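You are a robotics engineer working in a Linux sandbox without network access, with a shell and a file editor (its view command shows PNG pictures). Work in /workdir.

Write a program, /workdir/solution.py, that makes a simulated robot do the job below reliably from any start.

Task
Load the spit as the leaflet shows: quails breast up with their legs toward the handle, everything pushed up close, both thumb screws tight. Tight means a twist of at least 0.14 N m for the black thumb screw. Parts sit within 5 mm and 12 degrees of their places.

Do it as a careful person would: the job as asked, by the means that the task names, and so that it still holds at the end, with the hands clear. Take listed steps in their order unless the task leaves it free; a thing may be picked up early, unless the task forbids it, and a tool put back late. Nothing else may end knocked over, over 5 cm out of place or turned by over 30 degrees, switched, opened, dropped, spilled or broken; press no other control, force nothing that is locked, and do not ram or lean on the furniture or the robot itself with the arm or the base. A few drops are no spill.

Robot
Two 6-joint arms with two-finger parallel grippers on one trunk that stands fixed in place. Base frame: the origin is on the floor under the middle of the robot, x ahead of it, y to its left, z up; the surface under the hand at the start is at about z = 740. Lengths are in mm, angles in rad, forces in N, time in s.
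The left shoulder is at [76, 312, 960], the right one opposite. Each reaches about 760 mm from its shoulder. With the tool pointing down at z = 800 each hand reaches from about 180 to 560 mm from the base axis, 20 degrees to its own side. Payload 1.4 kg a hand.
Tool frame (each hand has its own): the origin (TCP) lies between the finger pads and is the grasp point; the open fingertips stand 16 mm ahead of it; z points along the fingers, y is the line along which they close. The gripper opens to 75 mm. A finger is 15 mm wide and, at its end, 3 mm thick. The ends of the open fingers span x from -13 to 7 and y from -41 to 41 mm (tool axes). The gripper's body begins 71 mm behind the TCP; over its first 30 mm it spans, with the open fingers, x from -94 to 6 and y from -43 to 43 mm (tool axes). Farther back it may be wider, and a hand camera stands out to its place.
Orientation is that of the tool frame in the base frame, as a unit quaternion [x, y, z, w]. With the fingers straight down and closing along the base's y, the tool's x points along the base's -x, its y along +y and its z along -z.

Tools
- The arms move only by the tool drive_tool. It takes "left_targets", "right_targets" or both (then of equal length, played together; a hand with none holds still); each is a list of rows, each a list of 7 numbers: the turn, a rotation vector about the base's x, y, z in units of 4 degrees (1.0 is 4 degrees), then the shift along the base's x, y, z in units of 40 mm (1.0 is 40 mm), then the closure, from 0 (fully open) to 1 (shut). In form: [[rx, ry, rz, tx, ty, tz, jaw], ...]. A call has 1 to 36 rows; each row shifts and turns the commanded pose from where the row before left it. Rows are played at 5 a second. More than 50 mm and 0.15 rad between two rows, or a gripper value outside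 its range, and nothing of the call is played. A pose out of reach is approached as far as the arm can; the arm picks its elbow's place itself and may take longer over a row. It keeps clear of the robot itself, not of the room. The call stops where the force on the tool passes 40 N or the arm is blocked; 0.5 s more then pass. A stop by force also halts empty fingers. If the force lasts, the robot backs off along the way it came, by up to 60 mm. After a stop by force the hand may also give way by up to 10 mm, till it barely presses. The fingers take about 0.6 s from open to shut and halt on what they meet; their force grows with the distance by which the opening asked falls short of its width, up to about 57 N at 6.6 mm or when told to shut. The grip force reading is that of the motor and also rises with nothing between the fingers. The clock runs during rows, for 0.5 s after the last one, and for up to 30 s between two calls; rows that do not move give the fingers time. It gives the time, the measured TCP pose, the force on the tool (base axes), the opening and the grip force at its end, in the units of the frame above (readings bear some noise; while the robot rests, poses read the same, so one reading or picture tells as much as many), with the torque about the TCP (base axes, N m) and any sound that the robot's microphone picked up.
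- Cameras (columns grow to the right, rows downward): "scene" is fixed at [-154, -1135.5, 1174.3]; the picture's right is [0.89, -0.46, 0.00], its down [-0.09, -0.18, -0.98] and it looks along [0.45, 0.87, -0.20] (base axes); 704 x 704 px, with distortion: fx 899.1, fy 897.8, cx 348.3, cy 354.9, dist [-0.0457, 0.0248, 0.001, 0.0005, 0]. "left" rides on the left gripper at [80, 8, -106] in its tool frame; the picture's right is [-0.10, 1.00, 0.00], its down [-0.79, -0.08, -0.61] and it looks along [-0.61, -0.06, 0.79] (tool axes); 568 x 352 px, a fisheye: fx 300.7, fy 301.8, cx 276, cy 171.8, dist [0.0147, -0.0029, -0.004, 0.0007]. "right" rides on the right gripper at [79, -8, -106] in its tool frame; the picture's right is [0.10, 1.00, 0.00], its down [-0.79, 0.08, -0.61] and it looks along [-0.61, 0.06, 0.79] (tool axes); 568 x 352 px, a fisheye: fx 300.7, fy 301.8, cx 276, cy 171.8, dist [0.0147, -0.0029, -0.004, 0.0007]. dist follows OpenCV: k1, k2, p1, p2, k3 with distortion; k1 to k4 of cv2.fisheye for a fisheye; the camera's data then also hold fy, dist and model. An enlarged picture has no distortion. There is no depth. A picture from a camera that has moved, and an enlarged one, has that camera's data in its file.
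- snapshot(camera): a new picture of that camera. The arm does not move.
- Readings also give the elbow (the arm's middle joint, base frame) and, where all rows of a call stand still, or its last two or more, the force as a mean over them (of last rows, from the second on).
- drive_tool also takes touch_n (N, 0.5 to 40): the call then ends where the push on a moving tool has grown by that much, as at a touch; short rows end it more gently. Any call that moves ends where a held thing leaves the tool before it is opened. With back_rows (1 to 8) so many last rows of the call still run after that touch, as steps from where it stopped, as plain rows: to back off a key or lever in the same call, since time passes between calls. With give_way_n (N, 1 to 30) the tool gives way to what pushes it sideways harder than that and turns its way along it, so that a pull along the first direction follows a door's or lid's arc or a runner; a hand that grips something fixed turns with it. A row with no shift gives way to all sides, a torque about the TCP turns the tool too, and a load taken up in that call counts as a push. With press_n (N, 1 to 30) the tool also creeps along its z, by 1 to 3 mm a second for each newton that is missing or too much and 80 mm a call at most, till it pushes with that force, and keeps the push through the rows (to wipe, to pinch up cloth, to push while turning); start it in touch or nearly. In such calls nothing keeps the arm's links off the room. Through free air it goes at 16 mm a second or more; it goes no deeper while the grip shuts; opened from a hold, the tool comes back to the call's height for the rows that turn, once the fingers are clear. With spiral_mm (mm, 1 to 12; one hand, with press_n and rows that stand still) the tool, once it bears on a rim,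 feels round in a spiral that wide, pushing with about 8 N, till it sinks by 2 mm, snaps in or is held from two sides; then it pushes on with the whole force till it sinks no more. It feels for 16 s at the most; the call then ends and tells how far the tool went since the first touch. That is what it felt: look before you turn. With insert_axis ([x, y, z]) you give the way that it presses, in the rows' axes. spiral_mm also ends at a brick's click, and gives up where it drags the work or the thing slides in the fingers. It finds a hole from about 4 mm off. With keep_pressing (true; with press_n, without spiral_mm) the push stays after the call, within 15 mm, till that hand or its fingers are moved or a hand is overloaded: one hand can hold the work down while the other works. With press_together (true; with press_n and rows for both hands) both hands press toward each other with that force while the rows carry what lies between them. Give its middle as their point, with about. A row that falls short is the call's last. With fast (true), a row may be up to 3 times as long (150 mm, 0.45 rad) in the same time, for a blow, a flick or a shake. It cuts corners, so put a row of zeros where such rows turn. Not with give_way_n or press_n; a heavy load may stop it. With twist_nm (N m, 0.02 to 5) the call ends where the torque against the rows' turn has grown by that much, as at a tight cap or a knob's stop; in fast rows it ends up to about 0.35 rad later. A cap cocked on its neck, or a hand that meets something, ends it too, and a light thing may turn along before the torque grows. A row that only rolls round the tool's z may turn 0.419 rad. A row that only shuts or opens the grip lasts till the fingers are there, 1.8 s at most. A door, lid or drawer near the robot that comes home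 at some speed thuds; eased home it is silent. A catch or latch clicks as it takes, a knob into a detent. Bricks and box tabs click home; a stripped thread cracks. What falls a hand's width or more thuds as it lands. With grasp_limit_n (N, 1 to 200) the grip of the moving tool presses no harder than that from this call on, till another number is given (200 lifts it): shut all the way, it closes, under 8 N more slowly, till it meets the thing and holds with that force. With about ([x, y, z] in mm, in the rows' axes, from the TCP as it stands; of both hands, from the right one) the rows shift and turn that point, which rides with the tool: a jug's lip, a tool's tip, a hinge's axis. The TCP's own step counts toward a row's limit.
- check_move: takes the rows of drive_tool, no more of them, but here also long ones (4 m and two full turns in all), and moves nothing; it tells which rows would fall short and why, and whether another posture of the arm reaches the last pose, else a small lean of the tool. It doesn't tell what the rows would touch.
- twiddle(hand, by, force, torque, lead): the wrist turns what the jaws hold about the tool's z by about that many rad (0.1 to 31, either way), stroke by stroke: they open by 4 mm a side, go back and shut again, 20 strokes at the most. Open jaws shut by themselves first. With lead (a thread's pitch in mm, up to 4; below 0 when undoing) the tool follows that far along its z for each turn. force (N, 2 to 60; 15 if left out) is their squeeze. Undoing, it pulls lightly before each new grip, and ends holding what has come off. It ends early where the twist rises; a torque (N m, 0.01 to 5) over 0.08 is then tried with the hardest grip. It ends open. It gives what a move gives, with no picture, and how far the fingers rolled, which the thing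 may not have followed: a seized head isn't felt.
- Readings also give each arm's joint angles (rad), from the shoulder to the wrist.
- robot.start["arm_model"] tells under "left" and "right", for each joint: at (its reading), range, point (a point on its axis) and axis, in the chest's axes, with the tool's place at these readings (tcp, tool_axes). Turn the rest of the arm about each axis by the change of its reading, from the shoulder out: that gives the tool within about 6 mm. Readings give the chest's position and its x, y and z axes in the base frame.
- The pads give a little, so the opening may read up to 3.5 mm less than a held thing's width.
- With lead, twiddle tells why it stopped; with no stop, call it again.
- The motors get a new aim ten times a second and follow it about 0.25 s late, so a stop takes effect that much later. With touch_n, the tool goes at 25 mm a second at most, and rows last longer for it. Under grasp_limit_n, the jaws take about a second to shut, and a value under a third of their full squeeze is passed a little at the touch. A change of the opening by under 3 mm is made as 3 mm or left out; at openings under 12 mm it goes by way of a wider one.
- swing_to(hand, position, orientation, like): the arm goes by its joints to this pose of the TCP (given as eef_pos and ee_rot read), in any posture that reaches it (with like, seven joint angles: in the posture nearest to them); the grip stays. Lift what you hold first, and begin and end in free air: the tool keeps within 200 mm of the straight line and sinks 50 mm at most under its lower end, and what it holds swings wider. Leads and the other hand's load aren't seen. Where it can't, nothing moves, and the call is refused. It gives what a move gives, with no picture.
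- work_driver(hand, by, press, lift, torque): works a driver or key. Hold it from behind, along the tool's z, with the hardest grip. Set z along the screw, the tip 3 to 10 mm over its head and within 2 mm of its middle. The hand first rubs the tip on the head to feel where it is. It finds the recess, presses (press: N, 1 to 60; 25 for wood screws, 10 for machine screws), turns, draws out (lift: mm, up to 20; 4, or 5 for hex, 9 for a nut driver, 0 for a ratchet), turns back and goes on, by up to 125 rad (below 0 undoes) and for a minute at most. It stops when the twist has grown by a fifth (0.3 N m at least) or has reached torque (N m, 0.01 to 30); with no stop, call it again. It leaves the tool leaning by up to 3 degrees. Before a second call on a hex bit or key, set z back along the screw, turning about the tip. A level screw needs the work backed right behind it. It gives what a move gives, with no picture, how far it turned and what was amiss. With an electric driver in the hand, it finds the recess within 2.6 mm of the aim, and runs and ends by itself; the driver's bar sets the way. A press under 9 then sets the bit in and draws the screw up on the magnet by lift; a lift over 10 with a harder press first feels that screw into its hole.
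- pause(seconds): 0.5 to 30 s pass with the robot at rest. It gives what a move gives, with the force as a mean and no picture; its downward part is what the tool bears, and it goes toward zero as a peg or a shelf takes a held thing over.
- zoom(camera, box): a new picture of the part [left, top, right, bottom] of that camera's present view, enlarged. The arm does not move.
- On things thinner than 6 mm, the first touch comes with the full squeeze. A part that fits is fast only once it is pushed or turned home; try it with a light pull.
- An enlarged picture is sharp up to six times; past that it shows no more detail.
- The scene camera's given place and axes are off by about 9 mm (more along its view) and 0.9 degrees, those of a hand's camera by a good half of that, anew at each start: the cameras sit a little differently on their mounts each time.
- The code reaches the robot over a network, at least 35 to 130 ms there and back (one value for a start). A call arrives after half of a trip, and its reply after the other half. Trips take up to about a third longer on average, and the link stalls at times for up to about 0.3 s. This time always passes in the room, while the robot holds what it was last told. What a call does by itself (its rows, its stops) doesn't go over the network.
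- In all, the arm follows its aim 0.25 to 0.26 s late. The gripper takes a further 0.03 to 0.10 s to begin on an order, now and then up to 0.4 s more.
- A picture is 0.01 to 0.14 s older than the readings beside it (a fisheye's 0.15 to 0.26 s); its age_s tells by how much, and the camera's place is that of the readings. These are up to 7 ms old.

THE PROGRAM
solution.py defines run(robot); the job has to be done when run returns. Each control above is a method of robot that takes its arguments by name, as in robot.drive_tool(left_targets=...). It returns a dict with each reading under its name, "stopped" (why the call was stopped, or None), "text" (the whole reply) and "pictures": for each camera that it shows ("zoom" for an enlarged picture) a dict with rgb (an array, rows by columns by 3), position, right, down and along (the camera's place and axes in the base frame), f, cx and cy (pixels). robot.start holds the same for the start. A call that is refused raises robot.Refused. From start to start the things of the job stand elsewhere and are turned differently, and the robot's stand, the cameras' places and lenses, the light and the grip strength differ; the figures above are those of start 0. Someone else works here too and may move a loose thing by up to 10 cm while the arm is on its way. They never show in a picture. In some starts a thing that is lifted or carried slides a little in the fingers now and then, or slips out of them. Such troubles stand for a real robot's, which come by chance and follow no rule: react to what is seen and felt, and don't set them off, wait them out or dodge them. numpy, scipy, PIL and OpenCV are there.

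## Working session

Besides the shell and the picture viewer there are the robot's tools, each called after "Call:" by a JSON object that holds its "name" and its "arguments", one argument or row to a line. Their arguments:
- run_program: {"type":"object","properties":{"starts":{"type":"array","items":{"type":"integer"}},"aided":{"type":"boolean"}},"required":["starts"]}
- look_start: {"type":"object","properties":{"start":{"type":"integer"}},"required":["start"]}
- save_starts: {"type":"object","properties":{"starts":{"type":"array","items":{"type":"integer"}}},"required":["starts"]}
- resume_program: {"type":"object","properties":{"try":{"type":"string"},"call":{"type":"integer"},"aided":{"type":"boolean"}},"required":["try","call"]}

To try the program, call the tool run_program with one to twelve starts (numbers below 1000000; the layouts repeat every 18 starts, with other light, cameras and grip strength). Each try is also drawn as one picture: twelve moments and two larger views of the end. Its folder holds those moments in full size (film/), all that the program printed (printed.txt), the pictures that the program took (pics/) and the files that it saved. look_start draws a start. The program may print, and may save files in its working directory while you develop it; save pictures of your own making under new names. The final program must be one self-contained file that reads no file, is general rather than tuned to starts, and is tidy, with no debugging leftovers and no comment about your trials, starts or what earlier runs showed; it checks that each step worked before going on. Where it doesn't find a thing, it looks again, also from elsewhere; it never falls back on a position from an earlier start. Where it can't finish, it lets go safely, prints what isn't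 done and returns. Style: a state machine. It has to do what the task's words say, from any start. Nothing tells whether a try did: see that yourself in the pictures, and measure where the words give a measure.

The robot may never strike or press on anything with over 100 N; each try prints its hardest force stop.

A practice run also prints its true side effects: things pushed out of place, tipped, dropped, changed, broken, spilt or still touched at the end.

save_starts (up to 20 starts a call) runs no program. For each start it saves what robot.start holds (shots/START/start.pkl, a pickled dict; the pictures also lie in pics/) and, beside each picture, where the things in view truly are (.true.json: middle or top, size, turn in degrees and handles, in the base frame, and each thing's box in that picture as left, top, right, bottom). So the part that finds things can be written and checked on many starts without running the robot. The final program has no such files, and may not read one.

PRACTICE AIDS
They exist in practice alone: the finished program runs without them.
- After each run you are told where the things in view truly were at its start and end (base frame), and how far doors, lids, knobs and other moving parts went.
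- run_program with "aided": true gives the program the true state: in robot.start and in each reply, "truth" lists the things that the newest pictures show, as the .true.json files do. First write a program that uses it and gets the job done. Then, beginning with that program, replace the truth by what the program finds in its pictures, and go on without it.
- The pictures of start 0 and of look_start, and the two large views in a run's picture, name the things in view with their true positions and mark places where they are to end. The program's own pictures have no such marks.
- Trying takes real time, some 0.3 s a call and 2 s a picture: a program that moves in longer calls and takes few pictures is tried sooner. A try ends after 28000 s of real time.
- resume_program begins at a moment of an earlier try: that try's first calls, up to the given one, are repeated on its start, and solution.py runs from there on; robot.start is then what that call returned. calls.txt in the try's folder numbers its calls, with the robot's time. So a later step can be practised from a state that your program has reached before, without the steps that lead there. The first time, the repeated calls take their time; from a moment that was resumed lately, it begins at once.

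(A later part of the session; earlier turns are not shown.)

```bash
cd /workdir && ls && wc -l src/*.py *.py && cat src/a_base.py src/b_robot.py
```

```text
__pycache__
build.sh
dev.py
e.py
exp5.py
exp6.py
exp7.py
exp_common.py
layouts.py
lib.py
mont.py
old
pics
q1.py
q2.py
q3.py
runs
screw_dev.py
shots
show_truth.py
skills_dev.py
solution.py
src
start0
state
t1.py
v
   162 src/a_base.py
   358 src/b_robot.py
   153 src/c_calib.py
   158 src/d_shapes.py
   136 src/e_fit.py
   144 src/f_world.py
   101 src/g_parts.py
   103 src/h_plans.py
   286 src/i_hands.py
    50 dev.py
   176 e.py
    17 exp5.py
    16 exp6.py
    29 exp7.py
   107 exp_common.py
    35 layouts.py
  1708 lib.py
    16 mont.py
    28 q1.py
    32 q2.py
    32 q3.py
    26 screw_dev.py
    12 show_truth.py
   132 skills_dev.py
  1737 solution.py
     9 t1.py
  5763 total
"""Loads a quail spit with a two-armed robot, as the leaflet shows."""
import collections
import copy
import functools
import itertools

import cv2
import numpy as np
from scipy.linalg import block_diag
from scipy.spatial.transform import Rotation

# ---------------------------------------------------------------------------
# Geometry helpers (mm, rad; poses are 4 x 4 matrices)
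# ---------------------------------------------------------------------------
EX, EY, EZ = np.eye(3)
deg = np.radians


def turn(vector):
    return cv2.Rodrigues(np.asarray(vector, float))[0]


def turn_vector(matrix):
    return Rotation.from_matrix(matrix).as_rotvec()


def pose(rotation=None, position=(0, 0, 0)):
    T = np.eye(4)
    if rotation is not None:
        T[:3, :3] = rotation
    T[:3, 3] = position
    return T


def inverse(T):
    return pose(T[:3, :3].T, -T[:3, :3].T @ T[:3, 3])


def apply(T, points):
    return np.asarray(points, float) @ T[:3, :3].T + T[:3, 3]


def shifted(T, shift):
    return pose(T[:3, :3], T[:3, 3] + shift)


def turned(T, vector, about):
    """T turned by a rotation vector about a point, both in the base frame."""
    R = turn(vector)
    return pose(R @ T[:3, :3], about + R @ (T[:3, 3] - about))


def difference(A, B):
    """Rotation vector and shift that lead from pose B to pose A."""
    return np.r_[turn_vector(A[:3, :3] @ B[:3, :3].T), A[:3, 3] - B[:3, 3]]


def between(A, B, share):
    d = difference(B, A) * share
    return pose(turn(d[:3]) @ A[:3, :3], A[:3, 3] + d[3:])


def unit(v):
    v = np.asarray(v, float)
    return v / np.maximum(np.linalg.norm(v, axis=-1, keepdims=True), 1e-12)


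def norm(v):
    return np.linalg.norm(v, axis=-1)


def skew(v):
    return np.cross(np.eye(3), v[..., None, :])


def axes_from(y, z):
    """Rotation with the given z axis and its y axis as near as can be to y."""
    z = unit(z)
    x = unit(np.cross(y, z))
    return np.c_[x, np.cross(z, x), z]


class Trouble(Exception):
    """A step did not work out."""


class Missing(Trouble):
    """A part is not where it was thought to be."""


# ---------------------------------------------------------------------------
# Arm kinematics (side: +1 left, -1 right)
# ---------------------------------------------------------------------------
JOINT_LOW = np.array([-2.583, -1.536, 0.035, -1.536, 0.035, -2.059])
JOINT_HIGH = np.array([3.019, 2.059, 3.054, 1.536, 3.107, 2.059])
UPPER_ARM, FOREARM, ELBOW_BEND, WRIST_LINK = 264.0, 252.24, 0.2402, 74.1
WRIST_TO_TCP = np.array([44.0, 0.0, 166.3])


def shoulder(side):
    return np.array([60.0, 300.0 * side, 960.0])


def chain(q, side):
    """Tool pose, and a point on each joint's axis with that axis."""
    out = np.array([np.cos(q[0]), -side * np.sin(q[0]), 0.0])
    across = np.array([-out[1], out[0], 0.0])

    def link(angle):
        return out * np.sin(angle) + EZ * np.cos(angle)

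    pitch = q[1] + q[2] + q[3]
    p0 = shoulder(side)
    p1 = p0 + 20 * out
    p2 = p1 + UPPER_ARM * link(q[1])
    p3 = p2 + FOREARM * link(q[1] + q[2] - ELBOW_BEND)
    p4 = p3 + WRIST_LINK * link(pitch)
    swing = link(pitch - np.pi / 2)
    R = np.array([-swing, across, link(pitch)]).T
    R = turn(swing * side * (q[4] - np.pi / 2)) @ R @ turn(-side * q[5] * EZ)
    axes = np.array([-side * EZ, across, across, across, side * swing, -side * R[:, 2]])
    return pose(R, p4 + R @ WRIST_TO_TCP), np.array([p0, p1, p2, p3, p4, p4]), axes


def forward(q, side):
    return chain(q, side)[0]


def jacobian(q, side):
    """Rows: turn (rad) and shift (mm) of the tool for each joint."""
    T, points, axes = chain(q, side)
    return np.r_[axes.T, np.cross(axes, T[:3, 3] - points).T]


def solve_joints(T, side):
    """Joint angles for a tool pose, or None beyond the arm's length."""
    R = T[:3, :3]
    wrist = T[:3, 3] - R @ WRIST_TO_TCP - shoulder(side)
    heading = np.arctan2(wrist[1], wrist[0])
    out = np.array([np.cos(heading), np.sin(heading), 0.0])
    z = R[:, 2]
    pitch = np.arctan2(z @ out, z[2]) % (2 * np.pi)
    swing = EZ * np.sin(pitch) - out * np.cos(pitch)
    u = wrist @ out - 20 - WRIST_LINK * np.sin(pitch)
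    v = wrist[2] - WRIST_LINK * np.cos(pitch)
    c = (u * u + v * v - UPPER_ARM ** 2 - FOREARM ** 2) / (2 * UPPER_ARM * FOREARM)
    if abs(c) > 1:
        return None
    elbow = np.arccos(c)
    lean = np.arctan2(u, v) - np.arctan2(FOREARM * np.sin(elbow), UPPER_ARM + FOREARM * c)
    sideways = np.clip(z[1] * out[0] - z[0] * out[1], -1, 1)
    return np.array([-side * heading, lean, elbow + ELBOW_BEND, pitch - lean - elbow - ELBOW_BEND,
                     np.pi / 2 + side * np.arcsin(sideways),
                     -side * np.arctan2(swing @ R[:, 1], -swing @ R[:, 0])])


def wrist_load(q, side):
    """Gravity's torque (N m) on the wrist joints; the joints give a little under it."""
    T, points, axes = chain(q, side)
    moments = np.cross(points[4] + 65 * T[:3, 2] - points, -9.3e-3 * EZ)
    return (axes * moments).sum(1) * [0, 0, 0, 1, 1, 0]


# ---------------------------------------------------------------------------
# Cameras
# ---------------------------------------------------------------------------
class View:
    """A picture with the calibrated pose of its camera."""

    def __init__(self, picture, T):
        self.rgb = picture["rgb"]
        self.T = T
        self.focal = np.array([picture["f"], picture.get("fy", picture["f"])], float)
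        self.centre = np.array([picture["cx"], picture["cy"]], float)
        self.dist = picture["dist"] if picture.get("model") == "fisheye" else None
        self.size = np.array(self.rgb.shape[1::-1])
        self.blind = np.zeros(self.rgb.shape[:2], bool)
        self.screens, self._slopes, self.maps = [], {}, {}

    @property
    def eye(self):
        return self.T[:3, 3]

    def scale(self, point):
        """Pixels to a millimetre at a point."""
        return self.focal[0] / norm(point - self.eye)

    def slopes(self, blur):
        """Change of log brightness over one blur width: along columns and rows, for each colour."""
        level = int(round(2 * np.log2(blur)))
        if level not in self._slopes:
            blur = 2 ** (level / 2)
            smooth = cv2.GaussianBlur(np.log(self.rgb.astype(np.float32) + 25), (0, 0), blur)
            self._slopes[level] = np.concatenate(np.gradient(smooth, axis=(1, 0)), 2) * np.float32(blur)
        return self._slopes[level]

    def _fisheye(self, angle):
        return 1 + sum(k * angle ** (2 * i + 2) for i, k in enumerate(self.dist))

    def project(self, points):
        local = (np.asarray(points, float) - self.eye) @ self.T[:3, :3]
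        if self.dist is None:
            scale = 1 / np.maximum(local[..., 2], 1e-3)
        else:
            radius = np.maximum(norm(local[..., :2]), 1e-9)
            angle = np.minimum(np.arctan2(radius, local[..., 2]), 1.5)
            scale = angle * self._fisheye(angle) / radius
        return local[..., :2] * scale[..., None] * self.focal + self.centre

    def local_rays(self, pixels):
        xy = (np.asarray(pixels, float) - self.centre) / self.focal
        if self.dist is None:
            return unit(np.concatenate([xy, np.ones_like(xy[..., :1])], -1))
        radius = angle = np.maximum(norm(xy), 1e-9)
        for _ in range(5):
            angle = radius / self._fisheye(angle)
        return np.concatenate([xy * (np.sin(angle) / radius)[..., None], np.cos(angle)[..., None]], -1)

    def rays(self, pixels):
        return self.local_rays(pixels) @ self.T[:3, :3].T

    def on_level(self, pixels, z):
        rays = self.rays(pixels)
        return self.eye + rays * ((z - self.eye[2]) / np.minimum(rays[..., 2], -1e-3))[..., None]

    def cover(self, things, border=1.2):
        """Marks the part of the picture that things take up as blind."""
        mask = self.blind.astype(np.uint8)
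        for thing in things:
            for corners in thing.shape.pieces:
                corners = apply(thing.T, corners)
                if ((corners - self.eye) @ self.T[:3, 2]).min() > 10:
                    hull = cv2.convexHull(np.clip(self.project(corners), -9000, 9000).astype(np.int32))
                    cv2.fillConvexPoly(mask, hull, 1)
                    cv2.polylines(mask, [hull], True, 1, 1 + int(2 * border * self.scale(thing.place)))
        self.blind = mask > 0

    def shows(self, pixels, border=2):
        """Which pixels lie in the picture and are not hidden by the hand."""
        inside = ((pixels >= border) & (pixels < self.size - 1 - border)).all(-1)
        index = np.where(inside[..., None], np.rint(pixels), 0).astype(int)
        return inside & ~self.blind[index[..., 1], index[..., 0]]


def camera_pose(picture):
    axes = np.array([picture["right"], picture["down"], picture["along"]], float).T
    return pose(Rotation.from_matrix(axes).as_matrix(), picture["position"])


# ---------------------------------------------------------------------------
# Arms: soft joints with friction and backlash, driven through Cartesian rows
# ---------------------------------------------------------------------------
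FRICTION_LAG = np.array([0.010, 0.023, 0.020, 0.021, 0.018, 0.013])
BACKLASH = deg([0.19, 0.07, 0.0, 0.04, 0.09, 0.08])
STIFFNESS = np.array([75.0, 75.0, 75.0, 10.0, 10.0, 10.0])
WRIST_GIVE = deg(0.55)
FULL_OPENING = 75.0


class Arm:
    """One arm. Its poses and joint angles are the true ones, after calibration."""

    def __init__(self, robot, name, side):
        self.robot, self.name, self.side = robot, name, side
        self.motors = np.delete(robot.start["arm_model"][name]["at"], 2)
        self.command = forward(self.motors, side)
        self.aim = self.motors.copy()
        self.wide_picture = robot.start["pictures"][name]
        self.nominal_mount = inverse(self.command) @ camera_pose(self.wide_picture)
        self.set_calibration(np.zeros(19))
        self.play = np.zeros(6)
        self.lag = np.array([FRICTION_LAG, -FRICTION_LAG])
        self.way, self.taut, self.strain = np.zeros(6), np.zeros(6), np.zeros(6)
        self.opening = self.width = FULL_OPENING
        self.torque = np.zeros(3)
        self.stopped, self.in_step, self.rested = None, True, False
        self.held, self.grasp, self.held_width = None, None, 0.0

    def set_calibration(self, values):
        """Six joint offsets, the camera's mount, the shoulder's pose and the amount of backlash."""
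        self.calibration, self.offsets, self.slack = values, values[:6], 1 + values[18]
        self.mount = self.nominal_mount @ pose(turn(values[6:9]), values[9:12])
        self.base = shifted(turned(np.eye(4), values[12:15], shoulder(self.side)), values[15:18])

    def joints_for(self, motors, play):
        q = motors + self.offsets + play * self.slack
        return q + WRIST_GIVE * wrist_load(q, self.side)

    def motors_for(self, q):
        return q - self.offsets - WRIST_GIVE * wrist_load(q, self.side)

    def tool_at(self, q):
        return self.base @ forward(q, self.side)

    @property
    def q(self):
        return self.joints_for(self.motors, self.play)

    @property
    def tool(self):
        return self.tool_at(self.q)

    @property
    def held_pose(self):
        return self.tool @ inverse(self.grasp)

    def reach(self, T, margin=0.07):
        """Joint angles for a tool pose, or None if a joint would be near its end."""
        q = solve_joints(inverse(self.base) @ T, self.side)
        if q is None or q[2] < ELBOW_BEND + 0.22 + 2 * margin:
            return None
        motors = q - self.offsets
        return q if min((motors - JOINT_LOW).min(), (JOINT_HIGH - motors).min()) > margin else None

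    # -- readings
    def read(self, reply):
        motors = np.delete(reply[self.name + "_joint angles"], 2)
        self.play = np.clip(self.play - (motors - self.motors), -BACKLASH, BACKLASH)
        self.motors = motors
        self.width, self.torque = reply[self.name + "_width"], np.array(reply[self.name + "_torque"])
        self.stopped, self.rested = reply["stopped"], False

    def rest(self):
        """The joints creep on for a moment after a move, and pictures lag."""
        if not self.rested:
            self.read(self.robot.pause(seconds=0.8))
            self.rested = True

    def lose_aim(self, reason):
        """After a stop the robot aims at where the arm stands; that is known only roughly until the next swing."""
        self.stopped, self.in_step = reason, False
        self.aim, self.taut, self.strain = self.motors.copy(), np.zeros(6), np.zeros(6)
        self.command = forward(self.aim, self.side)

    def regain_aim(self):
        """Gives the robot an absolute aim, so that its rows count from a known pose again."""
        self.aim, self.taut = np.clip(self.motors, JOINT_LOW + 0.03, JOINT_HIGH - 0.03), np.zeros(6)
        self.command = forward(self.aim, self.side)
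        try:
            self.read(self.robot.swing_to(hand=self.name, position=self.command[:3, 3].tolist(),
                                          orientation=Rotation.from_matrix(self.command[:3, :3]).as_quat().tolist(),
                                          like=np.insert(self.aim, 2, 0).tolist()))
            self.in_step = True
        except self.robot.Refused:
            pass

    def snapshot(self):
        self.rest()
        return self._view(self.robot.snapshot(camera=self.name)["pictures"][self.name])

    def zoom(self, point, size):
        """Enlarged picture of about so many mm round a point."""
        self.rest()
        wide = View(self.wide_picture, self.tool @ self.mount)
        half = np.clip(wide.focal[0] * size / 2 / norm(point - wide.eye), 40, wide.size[1] / 2 - 1)
        middle = np.clip(wide.project(point), half, wide.size - half - 0.01)
        box = [float(v) for v in np.r_[middle - half, middle + half]]
        return self._view(self.robot.zoom(camera=self.name, box=box)["pictures"]["zoom"])

    def _view(self, picture):
        view = View(picture, self.tool @ self.mount)
        view.cover(hand_at(self.tool, self.width))
        return view

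    # -- rows
    def aims_along(self, path, load=None):
        """Motor aims that make the joints follow a path in spite of their friction and backlash.

        load is the torque (N m) and force (N) that the tool is to exert by the end of the path."""
        aims = []
        previous = start = self.q
        lead = self.aim - self.strain - self.motors - self.play * self.slack
        first_strain, self.strain = self.strain, np.zeros(6)
        if load is not None:
            self.strain = jacobian(path[-1], self.side).T @ (load * [1, 1, 1, 1e-3, 1e-3, 1e-3]) / STIFFNESS
        for i, q in enumerate(path):
            moves = np.abs(q - previous) > 0.0011
            self.way = np.where(moves, np.sign(q - previous), self.way)
            self.taut = np.where((self.way == self.taut) & (np.abs(q - start) < 0.15), self.taut, 0)
            lag = np.where(self.way > 0, self.lag[0], self.lag[1]) - 0.003 * self.way * (self.taut == 0)
            lead = np.where(moves, lag + self.way * BACKLASH * self.slack, lead)
            previous = np.where(moves, q, previous)
            strain = first_strain + (self.strain - first_strain) * (i + 1) / len(path)
            aims.append(self.motors_for(previous) + lead + strain)
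        return aims

    def rows_to(self, aims, openings):
        """Rows of drive_tool that lead through the motor aims."""
        rows = []
        for aim, opening in zip(aims, openings):
            aim = np.clip(aim, JOINT_LOW + 0.01, JOINT_HIGH - 0.01)
            aim[2] = max(aim[2], ELBOW_BEND + 0.12)
            size = difference(forward(aim, self.side), self.command)
            count = int(max(norm(size[:3]) / 0.135, norm(size[3:]) / 45)) + 1
            for share in np.arange(1, count + 1) / count:
                T = forward(self.aim + (aim - self.aim) * share, self.side)
                step = difference(T, self.command)
                closure = float(np.clip(1 - opening / FULL_OPENING, 0, 1))
                rows.append([*map(float, step[:3] / deg(4)), *map(float, step[3:] / 40), closure])
                self.command = T
            self.aim, self.opening = aim, opening
        return rows

    def learn_lag(self, before):
        """Notes how far each joint stays behind its aim after a move in free air."""
        lead, step = self.aim - self.motors, self.motors - before
        usual = np.array([FRICTION_LAG, -FRICTION_LAG])
        for j in np.flatnonzero(self.way):
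            side = 0 if self.way[j] > 0 else 1
            if step[j] * self.way[j] > 0.001:
                self.lag[side, j], self.taut[j] = lead[j], self.way[j]
            elif (lead[j] - self.lag[side, j]) * self.way[j] > -0.002:
                self.lag[side, j], self.taut[j] = lead[j] + 0.0005 * self.way[j], self.way[j]
        self.lag = np.clip(self.lag, usual - 0.02, usual + 0.02)

    # -- paths
    def joint_path(self, goal, speed=1.0, start=None):
        start = self.q if start is None else start
        marks = [forward(start + (goal - start) * s, self.side) for s in np.linspace(0, 1, 5)]
        steps = np.array([difference(b, a) for a, b in zip(marks, marks[1:])])
        rows = max(norm(steps[:, :3]).sum() / 0.10, norm(steps[:, 3:]).sum() / 32, np.abs(goal - start).max() / 0.12)
        return [start + (goal - start) * s for s in eased(rows / speed)]

    def straight_path(self, goal, step=12.0, start=None):
        start = self.tool if start is None else start
        d = difference(goal, start)
        rows = max(norm(d[3:]) / step, norm(d[:3]) * 200 / step)
        path = [self.reach(between(start, goal, s), 0.02) for s in eased(rows)]
        if any(q is None for q in path):
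            raise Trouble("a straight move leaves the reach of the %s arm" % self.name)
        return path

    # -- moves
    def follow(self, path, load=None, opening=None, **options):
        opening = self.opening if opening is None else opening
        before = self.motors
        aims = self.aims_along(path, load)
        drive({self: self.rows_to(aims + aims[-1:], itertools.repeat(opening))}, **options)
        if load is None and not self.stopped:
            self.learn_lag(before)
        if self.held and self.width < 0.6 * self.held_width:
            thing, self.held = self.held, None
            thing.put(self.held_pose)
            raise Missing("the %s has slipped out of the %s hand" % (thing.name, self.name))

    def settle(self, goal, tolerance=1.0, tries=6, loose=None):
        """Works the tool onto a pose in free air, moving as few joints as will do, since each one sticks and slips.

        Along the direction loose the place matters little. Returns the miss that is left."""
        weights = np.diag([90.0, 90.0, 90.0, 1.0, 1.0, 1.0])
        if loose is not None:
            weights[3:, 3:] -= 0.75 * np.outer(loose, loose)
        for attempt in range(tries + 1):
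            miss = weights @ difference(goal, self.tool)
            if norm(miss) < tolerance or attempt == tries:
                return norm(miss)
            effects = weights @ jacobian(self.q, self.side)
            options = []
            for chosen in itertools.product((0, 1), repeat=6):
                step = np.linalg.lstsq(effects * chosen, miss, rcond=1e-6)[0]
                scatter = np.where(np.sign(step) == self.taut, 0.0018, 0.003) + np.maximum(0.004 - np.abs(step), 0)
                options.append((norm(miss - effects @ step) ** 2 + ((effects * chosen * scatter) ** 2).sum(), step))
            self.follow([self.q + min(options[1:], key=lambda option: option[0])[1]])

    def glide(self, goal, step=12.0, **options):
        self.follow(self.straight_path(goal, step), **options)

    def slide(self, start, direction, distance, limit, step=10.0):
        """Moves the tool along a line from the pose start, pushing with at most limit N. Returns how far it got."""
        force, stuck = 0.0, False
        done = (self.tool[:3, 3] - start[:3, 3]) @ direction
        while done < distance - 1.2:
            ahead = min(done + (2.5 if stuck else step), distance)
            self.follow(self.straight_path(shifted(start, ahead * direction), max(5, step / 3)),
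                        load=np.r_[0, 0, 0, force * direction])
            before, done = done, (self.tool[:3, 3] - start[:3, 3]) @ direction
            stuck = done - before < 0.3 * (ahead - before)
            if not self.in_step:
                self.regain_aim()
                break
            if stuck and force >= limit:
                break
            force = np.clip(force + (0.35 * limit if stuck else 0.15 * (ahead - done)), 0, limit)
        if force:
            self.follow([self.q] * 2, load=np.zeros(6))
        return done

    def withdraw(self, shift):
        """Moves the tool by as much of a shift as the arm can reach."""
        for share in np.linspace(1, 0.1, 10):
            if self.reach(shifted(self.tool, share * shift), 0.03) is not None:
                return self.glide(shifted(self.tool, share * shift), 8)

    def set_fingers(self, opening, **options):
        drive({self: self.rows_to([self.aim], [opening])}, **options)


def eased(rows):
    """Shares of a way, one for each row, that start and end gently."""
    count = int(np.ceil(rows)) + (2 if rows > 2 else 0)
    speed = np.minimum(1, np.minimum(np.arange(1, count + 1), np.arange(count, 0, -1) - 0.4) / 2.2)
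    return np.cumsum(speed) / speed.sum() if count > 1 else np.ones(1)


def drive(rows_of, **options):
    """Plays rows for one arm or both."""
    count = max(map(len, rows_of.values()))
    padded = {arm: rows + [[0.0] * 6 + rows[-1][6:]] * (count - len(rows)) for arm, rows in rows_of.items()}
    robot = next(iter(rows_of)).robot
    for first in range(0, count, 36):
        reply = robot.drive_tool(**{arm.name + "_targets": rows[first:first + 36] for arm, rows in padded.items()},
                                 **options)
        for arm in rows_of:
            arm.read(reply)
        if reply["stopped"] or any("out of reach" in key for key in reply):
            for arm in rows_of:
                arm.lose_aim(reply["stopped"] or "out of reach")
            break
    return reply
```

```bash
cd /workdir && cat src/c_calib.py src/d_shapes.py
```

```text
# ---------------------------------------------------------------------------
# Self-calibration: bundle adjustment of the hand cameras' pictures
# ---------------------------------------------------------------------------
CALIBRATION_SPREAD = np.r_[deg([1.5, 1.0, 1.0, 3.0, 3.0, 3.0]), deg([0.5, 0.5, 0.5]), 4.0, 4.0, 9.0,
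                           deg([0.4, 0.4, 0.4]), 2.5, 2.5, 2.5, 0.3]
POSE_SLACK = np.r_[deg([0.1, 0.1, 0.1]), 0.5, 0.5, 0.5]


def hand_in_picture(views):
    """Mask of the dark hand, which stays put while the rest of the picture changes."""
    brightest = np.percentile([view.rgb.max(2) for view in views], 80, axis=0)
    level = 0.62 * np.median(brightest[:100])
    return cv2.dilate((brightest < level).astype(np.uint8), np.ones((21, 21), np.uint8)) > 0


def feature_tracks(views):
    """Features matched over the views: for each sighting its view, its track and its ray."""
    sift = cv2.SIFT_create(1200, contrastThreshold=0.012)
    rays, marks = [], []
    for view in views:
        keys, descriptors = sift.detectAndCompute(cv2.cvtColor(view.rgb, cv2.COLOR_RGB2GRAY),
                                                  (~view.blind).astype(np.uint8))
        rays.append(view.local_rays(np.array([key.pt for key in keys]) - 0.25))
        marks.append(np.sqrt(descriptors / descriptors.sum(1, keepdims=True)))
    parent = {}

    def root(key):
        while parent.setdefault(key, key) != key:
            key = parent[key]
        return key

    for i, j in itertools.combinations(range(len(views)), 2):
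        likeness = marks[i] @ marks[j].T
        a, b = np.arange(len(likeness)), likeness.argmax(1)
        best, mutual = likeness[a, b], likeness.argmax(0)[b] == a
        likeness[a, b] = 0
        normals = unit(np.cross(rays[i] @ views[i].T[:3, :3].T, views[i].eye - views[j].eye))
        off_plane = np.abs((normals * (rays[j][b] @ views[j].T[:3, :3].T)).sum(1))
        keep = mutual & (1 - best < 0.64 * (1 - likeness.max(1))) & (off_plane < 0.22)
        a, b = a[keep], b[keep]
        if len(a) < 12:
            continue
        _, good = cv2.findEssentialMat(rays[i][a, :2] / rays[i][a, 2:], rays[j][b, :2] / rays[j][b, 2:],
                                       np.eye(3), cv2.RANSAC, 0.999, 0.004)
        if good is not None and good.sum() >= 12:
            for x, y in zip(a[good.ravel() > 0], b[good.ravel() > 0]):
                parent[root((i, x))] = root((j, y))
    groups = {}
    for key in list(parent):
        groups.setdefault(root(key), []).append(key)
    tracks = [g for g in groups.values() if len(g) >= 3 and len({i for i, _ in g}) == len(g)]
    sightings = [(i, n, rays[i][k]) for n, track in enumerate(tracks) for i, k in track]
    if len(tracks) < 100:
        raise Trouble("too few features to calibrate the arms")
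    return tuple(np.array(column) for column in zip(*sightings))


def summed(index, values, count):
    total = np.zeros((count,) + values.shape[1:])
    np.add.at(total, index, values)
    return total


def calibrate(arms, shots):
    """Fits the arms' calibration to shots (arm, motors, play, view) and corrects the views' poses."""
    views = [shot[3] for shot in shots]
    cam, track, rays = feature_tracks(views)
    cams, tracks, size = len(views), track.max() + 1, len(CALIBRATION_SPREAD)

    def predicted(shot, nudge=0.0):
        arm, motors, play, _ = shot
        arm = copy.copy(arm)
        arm.set_calibration(arm.calibration + nudge)
        return arm.tool_at(arm.joints_for(motors, play)) @ arm.mount

    def sight_lines():
        T = np.array([view.T for view in views])[cam]
        return T[:, :3, 3], np.einsum("nij,nj->ni", T[:, :3, :3], rays)

    eyes, lines = sight_lines()
    across = np.eye(3) - lines[:, :, None] * lines[:, None, :]
    points = np.linalg.solve(summed(track, across, tracks) + 1e-9 * np.eye(3),
                             summed(track, across @ eyes[..., None], tracks))[..., 0]
    for scale in np.repeat([0.06, 0.02, 0.008, 0.003, 0.0015], 4):
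        eyes, lines = sight_lines()
        distance = norm(points[track] - eyes)
        toward = (points[track] - eyes) / distance[:, None]
        error = (toward - lines)[..., None]
        weight = (1 / (0.7 * scale * (1 + (norm(error[..., 0]) / scale) ** 2)) ** 2)[:, None, None]
        by_point = (np.eye(3) - toward[:, :, None] * toward[:, None, :]) / distance[:, None, None]
        by_cam = np.concatenate([skew(lines), -by_point], 2)
        point_t, cam_t = weight * by_point.transpose(0, 2, 1), weight * by_cam.transpose(0, 2, 1)
        point_inverse = np.linalg.inv(summed(track, point_t @ by_point, tracks) + 1e-4 * np.eye(3))
        point_slope = summed(track, point_t @ error, tracks)
        mixed = np.zeros((tracks, cams, 6, 3))
        mixed[track, cam] = cam_t @ by_point
        mixed = mixed.reshape(tracks, cams * 6, 3)
        reduced = mixed @ point_inverse
        cam_matrix = block_diag(*summed(cam, cam_t @ by_cam, cams)) - np.tensordot(reduced, mixed, ([0, 2], [0, 2]))
        cam_slope = summed(cam, cam_t @ error, cams).ravel() - (reduced @ point_slope).sum(0).ravel()

        tie = np.zeros((cams * 6, cams * 6 + size * len(arms)))
        tie[:, :cams * 6] = np.eye(cams * 6)
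        gap = np.zeros(cams * 6)
        for i, shot in enumerate(shots):
            T = predicted(shot)
            gap[6 * i:6 * i + 6] = difference(views[i].T, T)
            for k, nudge in enumerate(np.diag(CALIBRATION_SPREAD * 1e-3)):
                change = difference(predicted(shot, nudge), T) / nudge[k]
                tie[6 * i:6 * i + 6, cams * 6 + size * arms.index(shot[0]) + k] = -change
        slack = np.tile(POSE_SLACK, cams)
        tie_weight = 1 / slack ** 2 / (1 + (gap / slack / 3) ** 2)
        prior = np.tile(CALIBRATION_SPREAD ** -2, len(arms))
        step = -np.linalg.solve(
            block_diag(cam_matrix, np.diag(prior)) + tie.T @ (tie_weight[:, None] * tie),
            np.r_[cam_slope, prior * np.concatenate([arm.calibration for arm in arms])] + tie.T @ (tie_weight * gap))
        points -= (point_inverse @ (point_slope + (step[:cams * 6] @ mixed)[..., None]))[..., 0]
        for view, change in zip(views, step[:cams * 6].reshape(-1, 6)):
            view.T = pose(turn(change[:3]) @ view.T[:3, :3], view.eye + change[3:])
        for arm, change in zip(arms, step[cams * 6:].reshape(-1, size)):
            arm.set_calibration(arm.calibration + change)
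    return gap.reshape(-1, 6), np.bincount(cam[norm(error[..., 0]) < 0.004], minlength=cams)


SURVEY_JOINTS = np.array([
    (-0.8, 0.0, 2.1, 0.8, 1.1, 1.7), (-0.35, 0.3, 1.85, 0.3, 1.3, 0.6), (-0.35, 0.55, 1.4, 1.0, 1.05, 0.8),
    (-0.2, 0.6, 1.4, 1.0, 1.0, 1.7), (-0.1, -0.1, 2.15, 0.35, 1.2, 0.5), (-0.2, -0.05, 1.9, 0.8, 1.15, -0.2),
    (0.1, 0.8, 0.9, 1.2, 1.1, -0.5), (-0.4, 0.8, 0.9, 1.4, 1.7, -1.7), (0.0, 0.2, 1.7, 0.7, 1.7, -0.7),
    (0.0, 0.6, 1.4, 1.0, 2.1, -1.7), (0.4, 0.5, 1.5, 0.8, 2.0, -1.4), (0.6, -0.1, 2.1, 1.0, 1.7, -1.4),
    (0.65, 0.1, 2.0, 0.75, 2.3, -0.2), (0.4, 0.7, 1.1, 1.4, 1.9, -0.3), (0.35, 0.5, 1.1, 1.3, 1.9, 0.9),
    (0.35, -0.3, 2.35, 0.45, 2.1, 0.8), (-0.1, 0.1, 1.7, 1.35, 1.6, 0.1)])


def survey(arms):
    """Both hands look over the table from many postures; returns the shots."""
    def shoot(arm):
        view = arm.snapshot()
        return arm, arm.motors, arm.play, view

    shots = [shoot(arm) for arm in arms]
    for q in SURVEY_JOINTS:
        paths = {arm: arm.joint_path(q, 1.25) for arm in arms}
        drive({arm: arm.rows_to(arm.aims_along(path + path[-1:]), itertools.repeat(FULL_OPENING))
               for arm, path in paths.items()})
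        shots += [shoot(arm) for arm in arms]
    for arm in arms:
        views = [shot[3] for shot in shots if shot[0] is arm]
        blind = hand_in_picture(views)
        for view in views:
            view.blind = blind
    return shots


# ---------------------------------------------------------------------------
# Shapes: stacks of convex slices, used for seeing things and for keeping clear of them
# ---------------------------------------------------------------------------
def square(x, half_y, half_z, y=0.0, z=0.0):
    """A rectangular ring across the x axis."""
    return np.array([(x, y + a * half_y, z + b * half_z) for a, b in ((1, 1), (-1, 1), (-1, -1), (1, -1))], float)


def lathe(profile, sides=20, y=0.0):
    """Rings round the x axis from pairs of place and radius."""
    angles = (np.arange(sides) + 0.5) * 2 * np.pi / sides
    return np.array([np.c_[np.full(sides, x), y + r * np.cos(angles), r * np.sin(angles)] for x, r in profile])


def upright(rings):
    """Rings round the x axis, stood up so that they run round the z axis."""
    return np.asarray(rings)[..., [1, 2, 0]]


def block(low, high):
    middle, half = (np.array(high) + low) / 2, (np.array(high) - low) / 2
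    return np.array([square(x, half[1], half[2], middle[1], middle[2]) for x in (low[0], high[0])])


class Shape:
    """Solids, each a stack of rings, and marks, each a ring on a face with that face's normal."""

    def __init__(self, solids, marks=(), spacing=2.5):
        self.slices, self.pieces, edges = [], [], []
        for rings in map(np.asarray, solids):
            middles = rings.mean(1)
            along = unit(np.cross(rings[0, 1] - rings[0, 0], rings[0, 2] - rings[0, 1]))
            along *= np.sign(along @ (middles[-1] - middles[0]))
            ahead = np.roll(rings, -1, 1)
            faces = unit(np.cross(ahead[1:] - rings[:-1], rings[1:] - ahead[:-1]))
            faces *= np.sign(((rings[1:] - middles[1:, None]) * faces).sum(-1))[..., None]
            caps = np.tile(along, (1, rings.shape[1], 1))
            layers = np.concatenate([-caps, faces, caps])
            edges += zip(*(a.reshape(-1, 3) for a in (rings, ahead, layers[:-1], layers[1:])))
            edges += zip(*(a.reshape(-1, 3) for a in (rings[:-1], rings[1:], faces, np.roll(faces, 1, 1))))
            for k, sides in enumerate(faces):
                normals = np.r_[sides, [-along, along]]
                self.pieces.append(rings[k:k + 2].reshape(-1, 3))
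                self.slices.append((normals, (normals * np.r_[rings[k], middles[k:k + 2]]).sum(1)))
        for ring, normal in marks:
            edges += [(a, b, normal, normal) for a, b in zip(ring, np.roll(ring, -1, 0))]
        start, end, one, other = (np.array(column, float) for column in zip(*edges))
        counts = np.ceil(norm(end - start) / spacing).astype(int)
        index = np.repeat(np.arange(len(counts)), counts)
        shares = np.concatenate([(np.arange(n) + 0.5) / n for n in counts])
        self.points = start[index] + (end - start)[index] * shares[:, None]
        self.tangents, self.faces = unit(end - start)[index], np.array([one[index], other[index]])
        bend = self.faces.prod(0).sum(1)
        self.sharp = (bend < 0.8) | (bend > 0.99999)
        self.corners = np.unique(np.r_[start, end], axis=0)
        self.hull = np.r_[self.corners, self.points[self.sharp]]
        self.low, self.high = self.corners.min(0), self.corners.max(0)

    def clearance(self, points, enough):
        """About how far the nearest point lies outside the shape, if that is less than enough."""
        near = points[((points > self.low - enough) & (points < self.high + enough)).all(1)]
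        if not len(near):
            return enough
        return min(enough, *((near @ normals.T - levels).max(1).min() for normals, levels in self.slices))

    def hides(self, points, eye, grow=-0.3):
        """Which points lie behind the shape, as seen from eye."""
        hidden = np.zeros(len(points), bool)
        for normals, levels in self.slices:
            outside, rate = points @ normals.T - levels - grow, (eye - points) @ normals.T
            crossing = -outside / np.where(np.abs(rate) < 1e-9, 1e-9, rate)
            hidden |= np.where(rate < 0, crossing, 0).max(1, initial=0) < np.where(rate >= 0, crossing, 1).min(1)
        return hidden

    def outline(self, eye):
        """The edge points that show from eye, and their tangents."""
        front = (self.faces * (eye - self.points)).sum(-1) > 0
        index = np.flatnonzero((front[0] != front[1]) | (self.sharp & front[0]))
        index = index[~self.hides(self.points[index], eye)]
        return self.points[index], self.tangents[index]


class Fleshy(Shape):
    """A rough solid whose outline is that of chains of balls (x, y, z, radius), mirrored in y."""

    def __init__(self, solids, chains):
        super().__init__(solids, spacing=6)
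        balls = np.concatenate([np.linspace(a, b, int(norm(np.subtract(a, b)) / 2.5) + 2)
                                for chain in chains for a, b in zip(chain, chain[1:])])
        self.balls = np.unique(np.r_[balls, balls * [1, -1, 1, 1]], axis=0)

    def outline(self, eye):
        centres, radii = self.balls[:, :3], self.balls[:, 3]
        sight = unit(centres - eye)
        counts = (radii * 3).astype(int)
        ball = np.repeat(np.arange(len(radii)), counts)
        angles = np.concatenate([np.arange(n) * 2 * np.pi / n for n in counts])[:, None]
        sideways = unit(np.cross(sight, EX + 0.3 * EY))
        outward = sideways[ball] * np.cos(angles) + np.cross(sight, sideways)[ball] * np.sin(angles)
        points = centres[ball] + outward * radii[ball, None]
        covers = unit(points - eye) @ sight.T > np.sqrt(1 - ((radii - 0.12) / norm(centres - eye)) ** 2)
        free = ~covers.any(1)
        return points[free], np.cross(outward, sight[ball])[free]


def tine(start, end, y):
    return lathe([(start, 1.5), (end - np.sign(end) * 7, 1.5), (end, 0.5)], 8, y)


def hole_rims(half_length, half):
    return [(square(half_length, half, half), EX), (square(-half_length, half, half), -EX)]


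def finger(side):
    return Shape([upright([square(z, (6.5 - back) / 2, thick / 2, (6.5 + back) / 2, side * thick / 2)
                           for z, back, thick in ((16, -5, 3), (-11, -32, 8), (-33, -65, 15), (-44, -94, 21),
                                                  (-75, -94, 24))])], spacing=5)


# Parts: x runs along the hole (for a screw: toward its tip) and z is up.
BEARING = Shape([lathe([(-11.8, 16), (-6, 16), (-4, 13.5), (4, 13.5), (6, 16), (11.8, 16)], 24)], hole_rims(11.8, 6.5))
END_FORK = Shape([block((-11, -14, -11), (11, 14, 11)), upright(lathe([(11, 7), (21, 7)])),
                  tine(11, 46, 10.5), tine(11, 46, -10.5)],
                 hole_rims(11, 7) + [(upright(lathe([(21, 3.25)], 10))[0], EZ)])
DOUBLE_FORK = Shape([block((-7, -14, -11), (7, 14, 11))] +
                    [tine(7 * way, 42 * way, y) for way in (1, -1) for y in (10.5, -10.5)], hole_rims(7, 7))
SCREW = Shape([lathe([(-7, 12.3), (7, 12.3)], 24), lathe([(7, 5.5), (25, 5.5)], 16), lathe([(25, 2.5), (34, 2.5)], 10)])
HANDLE = Shape([lathe([(-50, 14.4), (-34, 14.4)], 8), lathe([(-34, 14.1), (45, 14.1), (50, 11)], 8)],
               [(square(-50, 6.5, 6.5), -EX)], spacing=4)
QUAIL = Fleshy([lathe([(-47, 19), (-35, 27), (22, 27), (47, 13)], 10) + 5.5 * EZ], [
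    [(-34.7, 13.0, 4.9, 8.9), (-23.9, 5.9, 1.0, 18.5), (25.3, 2.2, -6.2, 12.1)],                             # flank
    [(-36.4, 9.9, 19.0, 8.8), (-24.8, 7.6, 20.4, 12.1), (-8.6, 9.6, 19.7, 9.5)],                             # breast
    [(6.1, 17.3, 15.2, 10.1), (26.8, 14.2, 16.2, 6.4), (38.7, 9.5, 11.7, 3.8), (43.5, 7.6, 10.0, 4.4)],      # leg
    [(4.7, 12.3, -5.4, 13.4), (16.3, 11.1, -4.1, 13.6)],                                                     # thigh
    [(-21.7, 23.4, -3.1, 3.0), (-13.0, 25.0, -6.1, 3.9), (-39.3, 21.3, -14.1, 3.4)],                         # wing
    [(-42.1, 4.4, -10.9, 4.9), (-42.1, 0.0, -10.9, 4.9)],                                                    # neck
    [(29.7, 0.0, -8.8, 9.2), (41.5, 0.0, -9.8, 3.8)]])                                                       # tail

# Furniture. The stand's origin is the middle of its collar's face; x runs along the rod.
ROD_HEIGHT, ROD_LENGTH, POINT_LENGTH = 80.0, 448.0, 15.0
STAND = Shape([lathe([(-12, 12), (0, 12)]), block((-72, -21, -71), (-12, 21, 20)), block((-91, -49, -80), (7, 49, -71)),
               upright(lathe([(34, 19), (46, 19)], 8)) - [42, 0, 0], block((-95, -4, -4), (-72, 4, 4))], spacing=5)
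ROD = Shape([[square(0, 4, 4), square(ROD_LENGTH - POINT_LENGTH, 4, 4), square(ROD_LENGTH, 1, 1)]], spacing=4)
ROD_END = Shape([[square(-60, 4, 4), square(-POINT_LENGTH, 4, 4), square(0, 1, 1)]], spacing=2)
HOLDER = Shape([block((-55, -25, -9), (55, 25, 9))], spacing=6)
TRAY = Shape([block((-200, -57.5, -7), (200, 57.5, -3))] +
             [block((-200, y - 2, -3), (200, y + 2, 7)) for y in (-55.5, 55.5)] +
             [block((x - 2, -57.5, -3), (x + 2, 57.5, 7)) for x in (-198, 198)], spacing=10)
LEAFLET = Shape([[np.array([(x, -96, -132), (x, 96, -132), (x, 96, 132), (x, 40, 132)], float) for x in (-210, 210)]],
                spacing=15)

# The robot: its base in the base frame, its hand in the tool frame.
ROBOT_BASE = Shape([block((-200, -465, 600), (160, 465, 862)), block((-200, -70, 862), (60, 70, 1400))] +
                   [block((-10, y - 65, 862), (125, y + 65, 1000)) for y in (-300, 300)], spacing=25)
FINGERS = {1: finger(1), -1: finger(-1)}
PALM = Shape([block((-94, -43, -101), (7, 43, -71)), upright(lathe([(-200, 32), (-101, 32)], 8)) - [44, 0, 0],
              block((-20, -12, -122), (75, 12, -108)), block((66, -24, -130), (102, 24, -94))], spacing=10)
```

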